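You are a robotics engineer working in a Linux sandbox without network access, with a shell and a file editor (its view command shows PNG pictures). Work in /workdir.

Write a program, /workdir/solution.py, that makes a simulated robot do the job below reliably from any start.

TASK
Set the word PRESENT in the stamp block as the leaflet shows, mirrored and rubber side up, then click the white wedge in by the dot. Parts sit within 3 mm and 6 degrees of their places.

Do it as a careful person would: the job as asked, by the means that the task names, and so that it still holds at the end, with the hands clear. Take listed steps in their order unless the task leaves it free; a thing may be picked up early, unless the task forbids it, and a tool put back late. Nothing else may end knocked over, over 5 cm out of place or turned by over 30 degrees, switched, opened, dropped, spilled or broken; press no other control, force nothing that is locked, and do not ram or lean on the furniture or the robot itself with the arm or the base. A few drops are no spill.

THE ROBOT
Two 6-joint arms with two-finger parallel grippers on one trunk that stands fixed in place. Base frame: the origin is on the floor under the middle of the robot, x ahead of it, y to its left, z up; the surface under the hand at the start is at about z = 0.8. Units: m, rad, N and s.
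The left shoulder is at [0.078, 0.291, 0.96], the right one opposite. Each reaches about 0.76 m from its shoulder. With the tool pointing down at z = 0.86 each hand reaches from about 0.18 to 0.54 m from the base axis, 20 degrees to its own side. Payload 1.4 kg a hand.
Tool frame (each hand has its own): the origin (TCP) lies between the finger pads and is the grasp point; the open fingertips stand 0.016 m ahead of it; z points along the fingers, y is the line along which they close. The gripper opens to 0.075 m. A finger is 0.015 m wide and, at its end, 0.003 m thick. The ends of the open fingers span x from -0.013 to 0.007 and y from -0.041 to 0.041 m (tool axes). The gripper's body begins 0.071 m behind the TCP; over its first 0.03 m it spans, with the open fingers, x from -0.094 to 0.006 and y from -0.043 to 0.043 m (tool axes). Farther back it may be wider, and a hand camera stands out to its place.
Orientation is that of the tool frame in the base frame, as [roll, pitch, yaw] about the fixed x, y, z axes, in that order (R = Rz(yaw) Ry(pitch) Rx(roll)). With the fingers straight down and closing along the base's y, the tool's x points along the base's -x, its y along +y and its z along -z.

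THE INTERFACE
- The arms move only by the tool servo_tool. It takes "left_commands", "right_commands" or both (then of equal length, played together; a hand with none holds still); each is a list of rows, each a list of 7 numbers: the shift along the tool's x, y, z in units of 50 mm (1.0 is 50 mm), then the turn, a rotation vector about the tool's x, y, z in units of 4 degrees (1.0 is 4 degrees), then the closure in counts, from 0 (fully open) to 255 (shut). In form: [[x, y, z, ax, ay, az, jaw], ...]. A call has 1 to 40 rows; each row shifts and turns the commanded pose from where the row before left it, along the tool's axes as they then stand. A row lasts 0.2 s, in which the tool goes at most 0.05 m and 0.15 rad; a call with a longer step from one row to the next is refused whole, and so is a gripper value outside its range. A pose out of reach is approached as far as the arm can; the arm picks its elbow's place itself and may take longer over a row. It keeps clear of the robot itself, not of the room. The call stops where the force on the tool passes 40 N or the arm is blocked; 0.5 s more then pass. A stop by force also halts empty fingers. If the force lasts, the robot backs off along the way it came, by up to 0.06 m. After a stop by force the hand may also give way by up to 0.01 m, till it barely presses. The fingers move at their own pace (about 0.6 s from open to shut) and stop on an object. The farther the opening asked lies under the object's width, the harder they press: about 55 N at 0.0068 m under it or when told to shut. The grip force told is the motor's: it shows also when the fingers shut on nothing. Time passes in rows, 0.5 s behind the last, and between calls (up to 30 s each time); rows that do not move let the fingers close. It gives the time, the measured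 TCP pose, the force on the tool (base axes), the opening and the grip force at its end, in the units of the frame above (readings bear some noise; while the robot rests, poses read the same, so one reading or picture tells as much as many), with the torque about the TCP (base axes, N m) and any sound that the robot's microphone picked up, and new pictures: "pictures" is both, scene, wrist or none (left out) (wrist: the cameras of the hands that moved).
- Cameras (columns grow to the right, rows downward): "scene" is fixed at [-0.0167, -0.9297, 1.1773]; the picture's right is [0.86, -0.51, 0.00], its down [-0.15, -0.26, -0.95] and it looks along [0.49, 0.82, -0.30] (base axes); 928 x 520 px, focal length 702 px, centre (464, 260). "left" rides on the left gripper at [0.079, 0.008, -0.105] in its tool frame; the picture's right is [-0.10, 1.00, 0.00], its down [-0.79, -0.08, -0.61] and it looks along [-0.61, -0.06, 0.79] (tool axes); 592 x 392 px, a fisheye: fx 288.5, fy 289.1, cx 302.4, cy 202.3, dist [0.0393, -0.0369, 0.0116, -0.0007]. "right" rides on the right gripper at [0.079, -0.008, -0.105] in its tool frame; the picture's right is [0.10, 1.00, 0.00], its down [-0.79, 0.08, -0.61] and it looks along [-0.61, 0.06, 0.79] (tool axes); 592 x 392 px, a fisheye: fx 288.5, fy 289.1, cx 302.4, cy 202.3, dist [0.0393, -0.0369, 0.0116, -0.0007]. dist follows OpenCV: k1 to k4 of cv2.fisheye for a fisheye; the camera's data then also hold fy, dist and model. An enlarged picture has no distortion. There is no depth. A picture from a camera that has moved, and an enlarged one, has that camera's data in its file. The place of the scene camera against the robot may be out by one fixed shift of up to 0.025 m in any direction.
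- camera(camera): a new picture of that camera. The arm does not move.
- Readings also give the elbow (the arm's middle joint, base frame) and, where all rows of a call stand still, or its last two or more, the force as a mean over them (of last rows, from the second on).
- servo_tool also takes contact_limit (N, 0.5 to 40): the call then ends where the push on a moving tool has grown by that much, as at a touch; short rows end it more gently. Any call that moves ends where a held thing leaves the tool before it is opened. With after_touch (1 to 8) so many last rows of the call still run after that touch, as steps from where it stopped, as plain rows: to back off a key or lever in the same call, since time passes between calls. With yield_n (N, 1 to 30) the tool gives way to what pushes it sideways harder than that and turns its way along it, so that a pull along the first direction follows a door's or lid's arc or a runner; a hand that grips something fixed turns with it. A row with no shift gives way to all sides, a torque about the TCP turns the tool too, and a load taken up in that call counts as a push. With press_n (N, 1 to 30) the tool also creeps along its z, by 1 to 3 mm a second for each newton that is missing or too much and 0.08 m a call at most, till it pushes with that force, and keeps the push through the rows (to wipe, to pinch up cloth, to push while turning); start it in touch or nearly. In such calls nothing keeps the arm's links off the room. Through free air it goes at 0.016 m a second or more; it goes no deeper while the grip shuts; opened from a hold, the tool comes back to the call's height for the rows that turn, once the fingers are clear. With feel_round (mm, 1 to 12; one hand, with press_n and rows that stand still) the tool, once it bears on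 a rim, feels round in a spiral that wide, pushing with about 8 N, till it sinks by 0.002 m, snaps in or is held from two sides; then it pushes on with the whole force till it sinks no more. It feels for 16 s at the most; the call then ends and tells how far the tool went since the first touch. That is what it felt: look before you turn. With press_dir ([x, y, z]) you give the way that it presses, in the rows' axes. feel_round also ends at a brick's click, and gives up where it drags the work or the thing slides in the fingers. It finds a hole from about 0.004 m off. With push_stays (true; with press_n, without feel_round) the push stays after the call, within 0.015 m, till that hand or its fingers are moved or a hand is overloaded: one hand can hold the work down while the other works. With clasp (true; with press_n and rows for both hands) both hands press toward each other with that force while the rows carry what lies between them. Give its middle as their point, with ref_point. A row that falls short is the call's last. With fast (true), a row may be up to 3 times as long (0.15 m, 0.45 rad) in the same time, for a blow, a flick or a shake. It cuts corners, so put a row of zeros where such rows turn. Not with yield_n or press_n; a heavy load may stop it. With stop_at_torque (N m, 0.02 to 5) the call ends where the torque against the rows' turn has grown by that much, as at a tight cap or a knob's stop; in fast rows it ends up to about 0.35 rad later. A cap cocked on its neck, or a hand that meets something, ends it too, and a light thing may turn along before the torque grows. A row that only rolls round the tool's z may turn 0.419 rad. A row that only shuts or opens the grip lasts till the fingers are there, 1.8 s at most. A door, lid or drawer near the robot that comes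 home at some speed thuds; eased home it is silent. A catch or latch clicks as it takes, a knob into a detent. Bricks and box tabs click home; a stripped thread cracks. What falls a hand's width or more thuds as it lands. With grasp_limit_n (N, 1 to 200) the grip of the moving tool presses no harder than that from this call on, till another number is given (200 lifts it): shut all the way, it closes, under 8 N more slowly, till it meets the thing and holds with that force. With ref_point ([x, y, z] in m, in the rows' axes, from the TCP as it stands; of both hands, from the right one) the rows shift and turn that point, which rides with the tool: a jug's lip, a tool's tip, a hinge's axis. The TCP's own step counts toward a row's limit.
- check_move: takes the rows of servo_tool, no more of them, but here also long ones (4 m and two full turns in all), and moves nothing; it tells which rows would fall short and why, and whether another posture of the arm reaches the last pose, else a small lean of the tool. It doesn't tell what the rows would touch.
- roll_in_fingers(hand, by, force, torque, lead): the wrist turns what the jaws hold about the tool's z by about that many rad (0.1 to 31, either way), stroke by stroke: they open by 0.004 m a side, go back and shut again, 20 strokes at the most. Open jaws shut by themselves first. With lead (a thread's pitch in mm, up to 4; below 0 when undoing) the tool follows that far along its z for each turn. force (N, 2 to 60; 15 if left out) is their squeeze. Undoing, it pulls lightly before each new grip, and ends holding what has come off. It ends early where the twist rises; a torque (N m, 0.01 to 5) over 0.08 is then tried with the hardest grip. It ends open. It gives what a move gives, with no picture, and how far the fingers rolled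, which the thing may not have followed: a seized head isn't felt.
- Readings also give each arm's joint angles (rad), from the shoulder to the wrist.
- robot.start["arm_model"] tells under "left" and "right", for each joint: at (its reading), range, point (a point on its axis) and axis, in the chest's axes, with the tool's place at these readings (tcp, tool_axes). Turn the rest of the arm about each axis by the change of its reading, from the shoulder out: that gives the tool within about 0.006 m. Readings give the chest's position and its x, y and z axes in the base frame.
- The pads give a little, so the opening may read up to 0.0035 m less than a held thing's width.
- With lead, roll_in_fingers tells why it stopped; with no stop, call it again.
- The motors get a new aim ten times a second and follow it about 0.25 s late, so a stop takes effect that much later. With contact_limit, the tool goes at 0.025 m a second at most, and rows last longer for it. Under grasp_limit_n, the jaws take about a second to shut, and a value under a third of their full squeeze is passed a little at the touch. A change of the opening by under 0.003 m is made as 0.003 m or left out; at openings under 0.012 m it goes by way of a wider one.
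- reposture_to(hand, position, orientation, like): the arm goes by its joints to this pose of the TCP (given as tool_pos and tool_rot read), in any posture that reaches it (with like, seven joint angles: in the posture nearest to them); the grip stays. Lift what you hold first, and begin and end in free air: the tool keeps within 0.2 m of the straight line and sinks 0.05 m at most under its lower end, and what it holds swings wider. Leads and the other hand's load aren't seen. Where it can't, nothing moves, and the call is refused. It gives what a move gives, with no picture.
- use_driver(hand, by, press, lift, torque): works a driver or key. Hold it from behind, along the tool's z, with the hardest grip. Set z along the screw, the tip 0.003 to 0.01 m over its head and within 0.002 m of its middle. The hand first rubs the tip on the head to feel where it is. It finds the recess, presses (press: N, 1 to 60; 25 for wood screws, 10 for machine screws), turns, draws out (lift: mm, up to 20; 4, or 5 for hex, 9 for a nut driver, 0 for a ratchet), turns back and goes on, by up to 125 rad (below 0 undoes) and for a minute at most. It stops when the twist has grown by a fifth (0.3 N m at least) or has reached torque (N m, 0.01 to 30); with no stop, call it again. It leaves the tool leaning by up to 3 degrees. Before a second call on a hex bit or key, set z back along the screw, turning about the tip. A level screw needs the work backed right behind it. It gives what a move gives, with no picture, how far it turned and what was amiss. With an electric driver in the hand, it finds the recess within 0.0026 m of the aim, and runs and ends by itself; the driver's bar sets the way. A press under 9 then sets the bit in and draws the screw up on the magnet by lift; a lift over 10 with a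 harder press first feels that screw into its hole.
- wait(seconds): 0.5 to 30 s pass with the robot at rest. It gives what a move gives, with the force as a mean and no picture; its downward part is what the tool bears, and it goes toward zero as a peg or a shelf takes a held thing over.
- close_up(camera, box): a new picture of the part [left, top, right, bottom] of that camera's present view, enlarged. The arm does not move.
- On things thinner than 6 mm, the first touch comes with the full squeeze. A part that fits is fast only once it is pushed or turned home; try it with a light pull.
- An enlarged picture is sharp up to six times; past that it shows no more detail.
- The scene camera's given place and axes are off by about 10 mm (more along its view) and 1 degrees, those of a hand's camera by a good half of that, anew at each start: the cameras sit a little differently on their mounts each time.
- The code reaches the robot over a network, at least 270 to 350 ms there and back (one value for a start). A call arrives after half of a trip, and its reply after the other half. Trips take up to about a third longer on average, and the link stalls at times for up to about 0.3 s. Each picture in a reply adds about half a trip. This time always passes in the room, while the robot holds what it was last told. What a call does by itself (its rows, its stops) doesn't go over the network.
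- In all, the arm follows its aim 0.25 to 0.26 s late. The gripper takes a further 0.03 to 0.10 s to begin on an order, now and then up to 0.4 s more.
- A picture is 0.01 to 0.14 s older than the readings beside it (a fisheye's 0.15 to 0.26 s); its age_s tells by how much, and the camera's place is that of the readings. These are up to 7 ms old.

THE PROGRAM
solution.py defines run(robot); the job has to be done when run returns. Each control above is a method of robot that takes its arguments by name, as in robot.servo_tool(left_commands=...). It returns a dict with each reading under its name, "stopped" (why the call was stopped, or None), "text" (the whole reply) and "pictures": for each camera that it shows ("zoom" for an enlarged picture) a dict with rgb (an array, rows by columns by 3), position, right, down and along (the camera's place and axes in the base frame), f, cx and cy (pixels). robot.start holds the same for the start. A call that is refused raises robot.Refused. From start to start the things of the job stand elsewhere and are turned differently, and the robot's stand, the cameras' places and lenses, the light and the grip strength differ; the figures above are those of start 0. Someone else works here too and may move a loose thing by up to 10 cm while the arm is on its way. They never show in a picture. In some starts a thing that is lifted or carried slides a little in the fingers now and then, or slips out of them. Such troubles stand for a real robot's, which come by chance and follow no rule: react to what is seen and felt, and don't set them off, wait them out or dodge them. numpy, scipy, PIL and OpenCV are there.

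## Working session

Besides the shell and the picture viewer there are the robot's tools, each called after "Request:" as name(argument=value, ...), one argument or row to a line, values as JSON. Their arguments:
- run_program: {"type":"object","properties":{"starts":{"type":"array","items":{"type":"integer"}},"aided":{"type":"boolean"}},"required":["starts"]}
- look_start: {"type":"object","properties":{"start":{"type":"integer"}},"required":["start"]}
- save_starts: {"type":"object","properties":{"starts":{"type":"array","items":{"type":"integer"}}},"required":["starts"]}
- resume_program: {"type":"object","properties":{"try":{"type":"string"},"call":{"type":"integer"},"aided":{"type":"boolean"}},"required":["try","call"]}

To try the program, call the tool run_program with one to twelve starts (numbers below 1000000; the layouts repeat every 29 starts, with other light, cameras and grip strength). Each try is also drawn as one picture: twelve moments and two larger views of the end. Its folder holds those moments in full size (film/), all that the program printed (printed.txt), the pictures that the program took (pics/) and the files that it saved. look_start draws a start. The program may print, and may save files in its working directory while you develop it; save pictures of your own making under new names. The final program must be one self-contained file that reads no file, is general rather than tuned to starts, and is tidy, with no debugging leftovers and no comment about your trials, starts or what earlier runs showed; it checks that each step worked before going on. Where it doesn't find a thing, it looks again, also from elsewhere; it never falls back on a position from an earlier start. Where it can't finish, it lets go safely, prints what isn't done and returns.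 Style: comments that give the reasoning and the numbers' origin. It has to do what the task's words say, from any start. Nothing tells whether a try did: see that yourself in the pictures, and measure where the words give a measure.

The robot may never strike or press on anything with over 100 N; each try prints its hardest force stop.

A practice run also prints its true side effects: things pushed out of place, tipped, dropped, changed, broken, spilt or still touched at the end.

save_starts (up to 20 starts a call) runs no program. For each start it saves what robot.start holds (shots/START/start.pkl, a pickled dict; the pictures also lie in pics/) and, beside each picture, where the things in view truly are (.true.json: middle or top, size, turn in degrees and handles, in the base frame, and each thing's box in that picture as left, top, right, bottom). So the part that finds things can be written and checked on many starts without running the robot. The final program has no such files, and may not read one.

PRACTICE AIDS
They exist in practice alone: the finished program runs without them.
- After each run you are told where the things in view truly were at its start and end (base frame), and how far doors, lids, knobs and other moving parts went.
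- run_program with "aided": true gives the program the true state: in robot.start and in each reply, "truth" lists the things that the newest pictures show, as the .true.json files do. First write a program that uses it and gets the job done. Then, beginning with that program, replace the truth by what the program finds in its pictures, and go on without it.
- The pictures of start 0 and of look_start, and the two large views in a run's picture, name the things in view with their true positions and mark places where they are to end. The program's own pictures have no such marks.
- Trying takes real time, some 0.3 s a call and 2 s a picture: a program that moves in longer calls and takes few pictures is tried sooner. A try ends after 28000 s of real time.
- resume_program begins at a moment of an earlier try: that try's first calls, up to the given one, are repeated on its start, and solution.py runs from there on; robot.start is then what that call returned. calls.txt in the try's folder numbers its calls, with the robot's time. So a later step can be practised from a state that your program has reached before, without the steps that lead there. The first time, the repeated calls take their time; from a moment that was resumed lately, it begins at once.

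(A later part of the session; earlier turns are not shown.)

```bash
cd /workdir && ls && wc -l src/* && ls runs | tail -30
```

```text
__pycache__
a1.py
a2.py
a3.py
a4.py
a5.py
a6.py
a7.py
build.py
cases.py
collect.py
core.py
crop104.py
data.py
dev.py
devlog.py
ed.py
exp1.py
final_016.py
final_test.py
fits.pkl
getpic.py
gp.py
k2.py
kin.py
lg.sh
lint.py
m1.png
m2.png
m3.png
mem.txt
mkfinal.py
mont.py
mounts.pkl
np_009_start4.pkl
np_009_start9.pkl
p104.py
pics
places_009_start4.pkl
places_009_start9.pkl
plot.py
r4.txt
r9.txt
rec.py
replay.py
rp.py
runs
shots
sol.py
sol_009.py
sol_010.py
sol_011.py
sol_012.py
sol_014.py
sol_015.py
sol_016.py
sol_017.py
solution.py
src
start0
state.py
stiff.pkl
t1.py
t10.py
t11.py
t2.py
t3.py
t4.py
t5.py
t6.py
t6b.py
t6b.txt
t7.py
t8.py
t9.py
tab.py
tops.pkl
u1.py
u2.py
u3.py
u4.py
u5.py
u6.py
u7.py
u8.py
u9.py
v1.py
v104.pkl
v2.py
v3.py
v4.py
vis.py
w1.py
w10.py
w11.py
w12.py
w13.py
w14.py
w15.py
w16.py
w17.py
w2.py
w20.py
w21.py
w22.py
w3.py
w4.py
w5.py
w6.py
w7.py
w8.py
w9.py
wedge_ref.pkl
wedge_refh.pkl
wedges.pkl
wide.pkl
wl.py
x1.py
x2.py
x3.py
x4.py
x5.py
x6.py
x7.py
x8.py
x9.py
y1.py
y10.py
y11.py
y2.py
y3.py
y4.py
y5.py
y6.py
y7.py
y8.py
y9.py
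z1.py
z2.py
z3.py
z4.py
z5.py
z6.py
   114 src/0_head.py
    75 src/1_arm.py
   166 src/2_things.py
   150 src/3_view.py
   291 src/4_find.py
   172 src/5_scene.py
    73 src/6_room.py
   305 src/7_hand.py
   203 src/8_plan.py
   681 src/9_job.py
  2230 total
014_start23
014_start24
014_start26
014_start3
014_start6
014_start7
015_start1
015_start12
015_start33
015_start34
015_start37
015_start38
015_start40
015_start43
015_start46
015_start49
015_start54
015_start7
016_start100
016_start101
016_start102
016_start103
016_start104
016_start105
016_start106
016_start107
016_start108
016_start109
016_start110
016_start111
```

```bash
cd /workdir && python3 build.py dev && cp sol.py sol_017.py && cat build.py && cat solution.py | head -30 && cat src/9_job.py
```

```text
import glob,sys,re
s='\n\n'.join(open(f).read().rstrip('\n')+'\n' for f in sorted(glob.glob('/workdir/src/*.py')))
open('/workdir/sol.py','w').write(s+'\nfrom devlog import log,describe,show\n')
def strip(s):
    out=[];depth=0
    for l in s.split('\n'):
        if depth or l.lstrip().startswith('log('):
            depth+=l.count('(')-l.count(')'); continue
        out.append(l)
    return '\n'.join(out)
if 'final' in sys.argv: open('/workdir/solution.py','w').write(strip(s))
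if 'dev' in sys.argv:
    open('/workdir/solution.py','w').write(s+"\nimport sys\nsys.path.insert(0,'/workdir')\nfrom devlog import log,describe,show\nimport rec,devlog\ndevlog.S=globals()\nrun=rec.wrap(run)\n")
"""Set PRESENT in the stamp block, mirrored and rubber side up, and click the wedge in.

The arms' readings are off by millimetres and degrees, so all fine work is judged in the hand
cameras. Each picture is fitted to the block and its board, which tells where that hand truly is.
Parts are found by colour and outline. A part that lies on its side, or that no hand can bring to
the slot the right way round, is first set down elsewhere on the board and taken anew.

Unless a comment says otherwise, places are in metres in the block's frame: origin in the middle
of its top, x away from the robot, y along the slot away from the dot, z up. A pose is a 4 x 4
matrix, and most helpers also take stacks of them.
"""
from functools import cached_property
from itertools import product

import cv2
import numpy as np
from scipy import sparse
from scipy.spatial import ConvexHull
from scipy.spatial.transform import Rotation

rad = np.radians
norm = np.linalg.norm
UP = np.array([0.0, 0.0, 1.0])


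# ---------------------------------------------------------------------------------------------
# Geometry
# ---------------------------------------------------------------------------------------------

def rot(axis, angle):
# ---------------------------------------------------------------------------------------------
# Looking
# ---------------------------------------------------------------------------------------------

# Scores of merit(): in close-ups true poses get over 0.6 and false ones under 0.55; wide pictures
# show less, and what they suggest is always checked in a close-up before it is gripped.
SURE, LIKELY = 0.57, 0.48
# Places from which views cover the board and the table round it.
SEARCH_PLACES = [(0.06, -0.13), (-0.1, -0.16), (0.06, 0.02), (-0.12, 0.0), (-0.1, 0.17), (0.04, 0.17), (0, -0.25),
                 (0.09, -0.06), (0.08, -0.2)]
# The middles of 41 mm tiles that cover the board and 8 cm of the table round it.
TILES = grid(np.linspace(-0.195, 0.135, 9), np.linspace(-0.29, 0.29, 15), [0])
TILES[:, 2] = ground(TILES) + 0.008


class Bench:
    """What is known of the things on the table, and the looking that keeps it true."""

    def __init__(self, robot):
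        self.hands = [Hand(robot, side) for side in SIDES]
        self.hand = self.hands[0]                  # the one at work; the other waits at home
        self.word = [Part(*entry) for entry in WORD]
        self.stamps, self.wedge = self.word[:-1], self.word[-1]
        self.parts = self.word + [Part(*entry) for entry in SPARES]
        self.leaflet = None
        self.ruled_out = []                        # colours and places that proved to be no part

    def others(self, part=None):
        return [other for other in self.parts if other.pose is not None and other is not part]

    def solids(self, part=None):
        """What may hide this part: the block, the board, the leaflet and all other parts."""
        poses = [(other, other.pose) for other in self.others(part) if not other.lost]
        if self.hand.load and self.hand.load[0] is not part:
            poses.append((self.hand.load[0], self.hand.tool @ self.hand.load[1]))
        parts = [carried(T, [other.solid])[0] for other, T in poses]
        return FIXTURE.solids + [solid(sheet_corners(self.leaflet))] + parts

    def room(self, part=None, hand=None):
        """All but this part. A lost one still counts where it was, in case it was only overlooked."""
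        hand = hand or self.hand
        other = self.hands[hand is self.hands[0]]
        return Room(self.others(part), self.leaflet, hand.base, other.tool_at(other.home))

    def use(self, hand):
        if hand is not self.hand:
            self.hand.travel(self.hand.home, self.room())
            self.hand = hand

    # ----- The first look round

    def leave_start(self):
        """Brings both hands home, away from the leaflet's stand, which is as high as they are."""
        for hand in self.hands:
            hand.get_in_step()
            start = hand.reading
            x, y, z = start[:3, 3]
            places = []
            if z < 0.95:
                # A low hand has the leaning sheet over it or before it, and steps out first.
                places = [(x, y + 0.11, z), (x - 0.1, y + 0.11, z + 0.1)] if x > 0.4 else [(x - 0.06, y, z)]
                places.append((min(x - 0.06, 0.28), places[-1][1], 1.03))
            hand.follow([ik(hand.side, pose(start[:3, :3], place)) for place in places] + [hand.home], 0.025)

    def calibrate(self, hand):
        """Finds the camera's true place on the gripper, against several backgrounds if need be."""
        mounts = []
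        for shift in (None, (0, 0), (0.04, -0.08), (-0.03, -0.04), (0.04, 0)):
            if shift is None:
                picture = hand.robot.start["pictures"][hand.side]
            else:
                place = (shift[0], shift[1] * SIDES[hand.side], 0)
                hand.follow([ik(hand.side, pose(p=place) @ fk(hand.side, hand.home))])
                picture = hand.picture()
            mounts += [mount for mount in [fit_mount(picture, hand.side, hand.opening)] if mount is not None]
            if len(mounts) == 2:
                break
        if not mounts:
            raise Setback(f"the {hand.side} camera does not show the fingers clearly")
        hand.mount = mounts[0] @ twist(untwist(inv(mounts[0]) @ mounts[-1]) / 2)

    def find_block(self, hand):
        """Looks for the block from one high place after another."""
        s = SIDES[hand.side]
        for x, y, yaw in ((0.33, 0.12, -25), (0.3, 0.03, -10), (0.27, 0.2, -10), (0.33, 0.18, -45), (0.27, 0.1, 0)):
            hand.follow([ik(hand.side, pose(attitude(yaw * s, 10), (x, y * s, 1.0)))])
            picture = hand.picture()
            for guess in guess_block(hand.view_of(picture)):
                hand.base = inv(guess)
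                view = hand.view_of(picture)
                if hand.place(view, FIXTURE.solids):
                    return view
            hand.base = np.eye(4)
        raise Setback("the stamp block was not found")

    def survey(self):
        """Finds the cameras' places, the block and the leaflet."""
        self.leave_start()
        for hand in self.hands:
            self.calibrate(hand)
        left, right = self.hands
        views = [self.find_block(left)]
        # From its home the right hand sees the leaflet, and mostly the block too.
        right.base = twist(left.errors[6:12]) @ left.base
        views.append(right.look(FIXTURE.solids))
        if not views[-1].placed:
            left.follow([left.home])
            right.base = np.eye(4)
            self.find_block(right)
            right.follow([right.home])
            views[-1] = right.look(FIXTURE.solids)
        for shift in ((0, 0.08, 0), (0.02, 0.14, 0.02), None):
            self.leaflet, match = find_leaflet(views)
            log("leaflet", self.leaflet[:2, 3], match)
            if match > 0.7 or shift is None:       # its drawings in full view give about 1.1
                break
            right.follow([ik(right.side, pose(p=shift) @ fk(right.side, right.home))])
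            views.append(right.look(FIXTURE.solids))
            right.follow([right.home])
        self.notice(views[0])

    def look_round(self):
        """Looks for all parts before any is touched, as a hand might knock one that it has overlooked."""
        for point in ((-0.05, 0.1, BOARD_Z), (-0.05, -0.13, BOARD_Z)):
            self.go_and_see(np.array(point), 0.27)
            self.examine(self.look())
        for part in self.parts:
            if part.lost:
                self.search(part, 1)
        # Either E will do for either place; they are taken from right to left.
        first, second = (part for part in self.stamps if part.name == "E")
        if not first.lost and not second.lost and first.pose[1, 3] > second.pose[1, 3]:
            first.pose, second.pose = second.pose, first.pose
            first.detail, second.detail = second.detail, first.detail
        return True

    # ----- Looking for parts

    def go_and_see(self, point, distance, wanted=UP, seen_from=(), part=None):
        """Brings a camera to where it sees a point, or a part there, from about the wanted
        direction, and from elsewhere than before."""
        yaws, tilts, offs = grid(np.arange(-120, 121, 15), np.arange(-35, 21, 5), (4, 12, 20)).T
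        R = attitude(yaws, tilts)
        options = []
        for hand in self.hands:
            # The point is to show so many degrees above the picture's middle, where the fingers end.
            rays = (R @ hand.mount[:3, :3] @ rot(0, rad(offs)))[..., 2]
            room = self.room(hand=hand)
            for reach in distance * np.array([1, 1.2, 1.5]):
                eyes = point - reach * rays
                tools = pose(R, eyes - R @ hand.mount[:3, 3])
                q = hand.solve(tools)
                ok = np.flatnonzero(joint_room(q) > 0.06)
                ok = ok[hand.clearances(q[ok], room, FULL_OPENING).min(1, initial=1) > 0.02]
                # Seen from 20 degrees aside, a part shows its sides as well as its top.
                cost = ((np.arccos(-rays[ok] @ wanted) - rad(20)) / rad(20)) ** 2
                for eye in seen_from:
                    cost += 4 * ramp(norm(rays[ok] - unit(point - eye), axis=1), 0.6, 0.2)
                cost += 3 * hidden(point, eyes[ok], self.solids(part) if part else [])
                cost += 8 * hidden(point, eyes[ok], [room.sheet], 0.015)
                # The block should be in the picture too, to place it by.
                block = apply(inv(tools[ok] @ hand.mount), grid([0], (-BLOCK_Y, 0, BLOCK_Y), [0]))
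                slopes = block[..., :2] / block[..., 2:].clip(0.01)
                cost += 1 - ((np.abs(slopes[..., 0]) < 1.2) & (np.abs(slopes[..., 1] + 0.25) < 0.45)).mean(1)
                cost += 0.4 * norm(q[ok] - hand.joints, axis=1) + 0.7 * (hand is not self.hand)
                cost += 3 * (reach / distance - 1)
                options += [(c, hand, q[k]) for c, k in zip(cost, ok)]
        for _, hand, q in sorted(options, key=lambda option: option[0])[:48:4]:
            if hand.route(q, self.room(hand=hand), FULL_OPENING, 0.006):
                self.use(hand)
                hand.jaw = FULL_OPENING
                return hand.travel(q, self.room())
        raise Setback("no camera can be brought to see that place")

    def look(self):
        """A picture by the hand at work, from which all that is known is brought up to date."""
        view = self.hand.look(self.solids())
        if view.placed:
            self.notice(view)
        return view

    def notice(self, view):
        """Marks loose stamps that are no longer where they were as lost, and looks for the lost ones."""
        for part in self.others():
            if part.lost or part.seated or not part.colour:
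                continue
            solids, middle = self.solids(part), part.pose[:3, 3]
            if view.scale(middle) < 0.9 or view.sees(apply(part.pose, part.skin[::7]), solids).mean() < 0.6:
                continue
            likeness = view.likeness(sample(view.rgb, view.pixels(apply(part.pose, part.spots))), part.colour)
            if likeness[[BODY, RUBBER]].max(0).mean() < 0.06:
                log("  gone", part.name, middle)
                part.lost = True
            elif view.scale(middle) > 1.35 * part.detail:
                self.adopt([part], view, [middle])
        lost = [part for part in self.parts if part.lost and part.colour]
        spots = colour_spots(view, {part.colour for part in lost}, self.solids()) if lost else {}
        for part in lost:
            self.adopt([part], view, spots[part.colour])

    def is_open(self, part, place):
        """Whether a place is neither another part's nor ruled out for this one."""
        taken = [other.pose[:3, 3] for other in self.others(part) if not other.lost]
        taken += [spot for colour, spot in self.ruled_out if colour == part.colour]
        if self.hand.load:
            taken.append((self.hand.tool @ self.hand.load[1])[:3, 3])
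        on_block = (np.abs(place[:2]) < (BLOCK_X, BLOCK_Y)).all()
        return all(norm(place - spot) > 0.013 for spot in taken) and (part in self.word or not on_block)

    def adopt(self, parts, view, places, least=LIKELY, radius=15):
        """Takes the best pose of any of these parts within radius (mm) of any place, if it is good enough."""
        found = [(*locate(view, part, place, radius, self.solids(part))[0], part)
                 for part, place in product(parts, places) if self.is_open(part, place)]
        found = [(score, T, part) for score, T, part in found if score > least and self.is_open(part, T[:3, 3])]
        if found:
            score, T, part = ranked(found)[0]
            part.pose, part.detail, part.lost = T, view.scale(T[:3, 3]), False
            log("  adopt", part.name, "%.2f" % score, describe(T, part))

    def examine(self, view, least=SURE):
        """Checks in close-ups the patches of colour that might be lost parts. A pale patch may be
        the wedge, or any stamp seen from straight above."""
        colours = sorted({part.colour for part in self.parts if part.lost and part.colour}) + [None]
        for colour, places in colour_spots(view, colours, self.solids()).items():
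            for place in places:
                parts = [part for part in self.parts
                         if part.lost and colour in (None, part.colour) and self.is_open(part, place)]
                if parts:
                    self.adopt(parts, self.hand.enlarge(view, place, 0.075), [place], least)

    def comb(self, view, point, board_too):
        """On the table's white paper the wedge shows by faint edges alone, and only in close-ups.
        So these are taken tile by tile, from a point outward."""
        tiles = TILES[(board_too | (ground(TILES) == TABLE_Z)) & view.sees(TILES, self.solids())]
        for tile in sorted(tiles, key=lambda tile: norm(tile - point)):
            if self.wedge.lost and norm(tile - point) < 0.125:
                self.adopt([self.wedge], self.hand.enlarge(view, tile, 0.085), [tile], radius=29)

    def search(self, part, rounds):
        """Looks where the part was last, then goes on with its rounds over the board, each from
< truncated lines 284-430 >
...and.load, None
        part.pose, part.detail = part.settled(flattened(self.hand.tool @ held)), 0
        return part

    def let_go(self):
        """Opens the fingers a little and draws them up."""
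        hand = self.hand
        room = self.room(self.release() if hand.load else None)
        hand.set_jaw(hand.opening + 0.012)
        hand.rise(0.035, room)

    def carry(self, T):
        hand = self.hand
        hand.travel(hand.solve(T @ inv(hand.load[1])), self.room())

    def put_down(self, T):
        hand = self.hand
        self.carry(pose(p=0.022 * UP) @ T)
        tool = T @ inv(hand.load[1])               # a slip in the fingers must not turn the hand
        self.check_load()
        part, held = hand.load
        tool = part.settled(tool @ held) @ inv(held)
        self.check_room(tool, load=hand.load)
        hand.straight(tool, free=False)
        hand.settle(tool, (0.005, 0.005, 0.002), free=False)
        self.let_go()

    def recover(self):
        """Frees the hand: what it still holds goes down where there is room."""
        hand = self.hand
        for attempt in range(6):
            try:
                if hand.load and hand.is_empty():
                    self.release().lost = True
                if not hand.load:
                    # Above the parts it is free already, and higher up it might meet the leaflet.
                    tip = apply(hand.tool, TIP[:1])[0]
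                    return self.let_go() if tip[2] < ground(tip) + 0.032 else None
                hand.rise(0.025, self.room())
                self.check_load()
                (part, held), room = hand.load, self.room()
                tips = Rotation.from_rotvec(np.outer(rad([0, 90, -90]), hand.tool[:3, 1])).as_matrix()
                faces = np.array([flattened(pose(R) @ hand.tool @ held)[:3, :3] for R in tips])
                R = (rot(2, rad(np.arange(0, 360, 15)))[:, None] @ faces).reshape(-1, 1, 3, 3)
                poses = part.settled(pose(R, free_places(room)).reshape(-1, 4, 4))
                costs = hand.strain(poses @ inv(held), room, hand.opening + 0.01) + poses[:, 2, 2] * -0.5
                return self.put_down(poses[np.argsort(costs)[3 * attempt]])
            except Setback:
                log("RECOVER")
                continue
        if hand.load:                              # no better place can be reached: straight down
            part, held = hand.load
            hand.straight(part.settled(hand.tool @ held) @ inv(held), free=False)
        self.let_go()

    # ----- The slot

    def place_of(self, part):
        """The y of a part's middle in the finished row."""
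        widths = [2 * other.half[0] for other in self.word[:self.word.index(part)]]
        return SLOT_Y - sum(widths) - part.half[0]

    def entry_of(self, part):
        """The y at which a part comes down: a little short of the row, but a stamp within the slot."""
        end = min([SLOT_Y] + [other.pose[1, 3] - other.half[0] for other in self.stamps if other.seated])
        return max(end - part.half[0] - INSERT_GAP, (end - SLOT_Y) / 2 if part.colour else -np.inf)

    def stands_in_row(self, part, T):
        """Whether the part at T stands in the slot the right way round, and at most 9 mm short, so
        that the next can push it home. Until it clicks, the wedge stands up to 3 mm high."""
        x, y, z = T[:3, 3]
        turned = min(difference(part, T, pose(goal[:3, :3], T[:3, 3])) for goal in slot_poses(part, 0))
        return (turned < 0.003 and abs(x) < 0.003 and -0.009 < y - self.place_of(part) < 0.005
                and z - part.half[2] < SLOT_Z + 0.0043)

    def seat(self, part):
        """Notes that the part is in the row, and has pushed the earlier ones along."""
        part.seated, part.lost = True, False
        short = np.clip(self.place_of(part) - part.pose[1, 3] - 0.002, 0, None)
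        for other in self.stamps[:self.word.index(part) + 1]:
            y = max(self.place_of(other) - short, -1 if other is part else other.pose[1, 3])
            other.pose = pose(rot(2, -np.pi / 2), (0, y, SLOT_Z + other.half[2]))

    def insert(self, goal):
        """Brings the held part down at goal, pushes it up to the row and leaves it in the slot."""
        hand, part = self.hand, self.hand.load[0]
        entry, place, depth = goal[1, 3], self.place_of(part), INSERT_DEPTH
        aside = np.zeros(3)

        def foot():
            return apply(hand.tool @ hand.load[1], [-part.half[2] * UP])[0]

        def move_foot(y, z, free=False):
            hand.straight(pose(goal[:3, :3], aside + (0, y, z + part.half[2])) @ inv(hand.load[1]), 0.006, free)

        def check():
            if not self.check_load():
                raise Setback(f"the {part.name} cannot be made out in the fingers")
            self.check_room(goal @ inv(hand.load[1]))

        def slide():
            aside[1] = 0
            for push in (0.004, 0.007, 0.01):
                move_foot(place + push, -depth)
                log("slid", push, "lag %.1f z %.1f" % ((place + push - foot()[1]) * 1e3, foot()[2] * 1e3), hand.reply[hand.side + "_force"])
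                if foot()[1] < place + push - 0.003 or foot()[2] > -0.0025:    # it has met the row, or risen out
                    break
            return foot()[2] < -0.004

        self.carry(pose(p=(INSERT_DEPTH + 0.024) * UP) @ goal)
        check()
        self.row_in_doubt = True
        move_foot(entry, 0.019, free=True)         # lined up while still above the row's letters
        move_foot(entry, 0.005, free=True)
        log("beside", ((foot() - (0, entry, 0)) * 1e3).round(1), hand.reply[hand.side + "_force"])
        if foot()[2] > 0.011:
            raise Setback(f"the {part.name} has come down on something")
        if part is self.wedge:
            # The slot has just 1.2 mm to spare for it, so from over the rim it first closes up the row.
            move_foot(place + 0.002, 0.004)
            log("closed", ((foot() - (0, place, 0)) * 1e3).round(1), hand.reply[hand.side + "_force"])
            entry = place - 0.0006
        # The slot's play and the foot's chamfer take in about 1.2 mm of error, and the arm scatters
        # by nearly as much. So it tries lightly, and lifts off again if the part stops on the rim.
        for attempt in range(10):
            if attempt % 3 == 0:
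                check()
            move_foot(entry, -depth)
            if foot()[2] < -0.0025:
                check()
            log("down", ((foot() - (0, entry, 0)) * 1e3).round(1), (aside * 1e3).round(1), np.degrees(untwist(hand.tool @ hand.load[1] @ inv(goal))[3:]).round(1), hand.reply[hand.side + "_force"])
            if foot()[2] >= -0.0025:
                aside[:2] = (aside - 0.35 * (foot() - (0, entry, 0)))[:2].clip(-0.0025, 0.0025)
            elif part is self.wedge or slide():
                break
            else:                                  # in some postures the arm ends its moves high
                depth = min(depth + 0.003, 0.013)
            move_foot(entry, max(foot()[2], 0) + 0.005, free=bool(part.colour))
        else:
            raise Setback(f"the {part.name} does not go into the slot")
        y = min(foot()[1], place)
        self.let_go()
        part.pose, part.detail = pose(goal[:3, :3], (0, y, SLOT_Z + part.half[2])), np.inf
        for either in self.hands:                  # a push on the block may slide the board a little
            either.covariance += 0.0015 ** 2 * SLIDE

    def check_seat(self, part, view):
        """Whether a close-up from that view shows the part standing in the row as it was put."""
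        zoom, solids = self.hand.enlarge(view, part.pose[:3, 3], 0.07), self.solids(part)
        starts = [pose(p=(0, shift, 0)) @ part.pose for shift in (0, -0.003, 0.003, -0.006, 0.006)]
        prior = firmness((0.001, 0.01, 0.0005 if part.colour else 0.003, 0.01, 0.01, 0.03))
        poses = [fit_part(zoom, part, start, lambda _: start, prior, solids) for start in starts]
        # The expected pose gets a head start. The wedge needs more, as the slot hides its foot and
        # the little that shows suits other poses nearly as well.
        found = ranked((merit(zoom, part, T, solids) + (0.02 if part.colour else 0.08), T) for T in poses)
        score, T = ranked(found + locate(zoom, part, found[0][1][:3, 3], 10, solids))[0]
        log("seat", part.name, "%.2f expected %.2f" % (score, found[0][0]), self.stands_in_row(part, T), describe(T, part), show(zoom, part, T))
        if score < SURE or not self.stands_in_row(part, T):
            return False
        part.pose = T
        return True

    def look_over(self):
        """The parts of the row that none of up to three looks at it shows in their places."""
        doubtful, views = [part for part in self.word if part.seated], []
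        while doubtful and len(views) < 3:
            middle = np.array([0, np.mean([self.place_of(part) for part in doubtful]), 0])
            self.go_and_see(middle, 0.19, seen_from=[view.eye for view in views])
            views.append(self.look())
            if views[-1].placed:
                doubtful = [part for part in doubtful if not self.check_seat(part, views[-1])]
        if doubtful and not any(view.placed for view in views):
            raise Setback("the block is no longer where it was")
        return doubtful

    # ----- The steps

    def advance(self, part):
        """Brings the part one grasp nearer to its place in the row."""
        plan = self.pick(part)
        cost, direct, T = plan.destination(self.hand.load[1], self.room())
        log("destination", "%.2f" % cost, direct, describe(T), "tilt %.0f" % tilt_of((T @ inv(self.hand.load[1]))[:3, :3]))
        if not np.isfinite(cost):
            raise Setback(f"the {part.name} sits badly in the fingers")
        if direct:
            self.insert(T)
            if self.check_seat(part, self.look()):
                self.seat(part)
                self.row_in_doubt = part is self.wedge             # the full row is looked over anyway
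        else:
            self.put_down(T)

    def take_out(self, part):
        """Lays a part from the block back on the board, where all of it can be seen."""
        part.seated = False
        self.inspect(part)
        if part.on_block:
            self.row_in_doubt = True
            self.pick(part)
            self.recover()

    def press_wedge(self):
        """Presses on the wedge with the shut fingertips until it clicks."""
        # The fingertips lie across the slot, to keep off the taller stamp beside the wedge. Leaning
        # by 15 degrees, they press with their front edge, and that stands right under the wrist.
        wedge, tip = self.wedge, np.array([0.006, 0, 0.016])
        yaws, tilts, _ = grid(np.arange(-30, 31, 10), np.arange(5, 41, 5), [0]).T
        R = attitude(yaws, tilts)
        top = np.array([0, self.place_of(wedge) - 0.001, SLOT_Z + 2 * wedge.half[2]])
        tools = pose(R, top - R @ tip)
        costs = np.array([hand.strain(tools, self.room(wedge, hand), 0.0) + 0.7 * (hand is not self.hand)
                          + np.abs(yaws) / 30 + np.abs(tilts - 15) / 15 + repeats(wedge.tried, hand, R, 12)
                          for hand in self.hands])
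        if not np.isfinite(costs.min()):
            raise Setback("no hand reaches the wedge's top")
        which, best = np.unravel_index(costs.argmin(), costs.shape)
        hand, tool = self.hands[which], tools[best]
        wedge.tried.append((hand, R[best]))
        log("press", costs.min(), hand.side, yaws[best], tilts[best])
        self.use(hand)
        hand.jaw, self.row_in_doubt = 0.0, True
        hand.travel(hand.solve(pose(p=0.028 * UP) @ tool), self.room())
        self.look()
        for _ in range(3):                         # until the tips have come down on its middle
            hand.straight(pose(p=0.012 * UP) @ tool)
            self.look()
            hand.straight(tool, 0.006, free=False)
            miss = apply(hand.tool, [tip])[0] - top
            log("landed", miss * 1e3, hand.reply[hand.side + "_force"])
            if (np.abs(miss[:2]) < (0.003, 0.002)).all():
                break
        # Push fits take up to 30 N, of which the touch gives about 4. Rocking frees a wedge that sticks.
        rocking = 2 * np.array([(0, 0, 0), (1, 0, 0), (0, -1, 0), (-1, 0, 0), (0, 1, 0), (0, 0, 0)])
        for force in (15, 26):
            if not hand.clicked:
                hand.push(tip, rocking - force * UP)
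                log("pressed", force, (apply(hand.tool, [tip])[0] - top) * 1e3, hand.reply[hand.side + "_force"], hand.reply.get("heard"))
        hand.straight(pose(p=0.03 * UP) @ tool)
        if not hand.clicked:
            raise Setback("the wedge did not click")

    def go_on(self):
        """Takes the next step, in the leaflet's order, and tells whether the wedge has clicked."""
        if self.clicked:
            return True
        if self.row_in_doubt:
            for part in self.look_over():
                part.seated = False
            self.row_in_doubt = False
        part = next((part for part in self.word if not part.seated), None)
        if part is None:
            self.press_wedge()
            return True
        self.inspect(part)
        # If it is amiss, it and all after it come off the block, starting at the row's open end.
        amiss = [other for other in self.word[self.word.index(part):] if other.on_block]
        if self.stands_in_row(part, part.pose):
            self.seat(part)
        elif amiss:
            self.take_out(amiss[-1])
        else:
            self.advance(part)
        return False

    def persist(self, step, patience):
        """Repeats a step until it tells that it is through. A setback counts as four steps."""
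        trouble = "it did not come out right"
        while patience > 0:
            patience -= 1
            try:
                if step():
                    return
            except (Setback, ValueError, IndexError) as setback:   # the latter from a fit with no data
                log("SETBACK", setback)
                trouble, patience = setback, patience - 3
                self.recover()
        raise Setback(trouble)


def run(robot):
    job = Job(robot)
    try:
        job.survey()
        job.persist(job.look_round, 12)
        job.persist(job.go_on, 120)
        doubts = [f"The last look is unclear on the {part.name}." for part in job.look_over()]
        print("PRESENT is set, and the wedge has clicked in.", *doubts)
    except Setback as setback:
        missing = [stamp.name for stamp in job.stamps if not stamp.seated] + ["wedge"] * (not job.clicked)
        print(f"Not done: {setback}. Not in place: {', '.join(missing) or 'nothing that is known'}.")
    try:
        if job.leaflet is not None:
            job.hand.travel(job.hand.home, job.room())
    except Setback as setback:
        print(f"The hand stays where it is: {setback}.")
```

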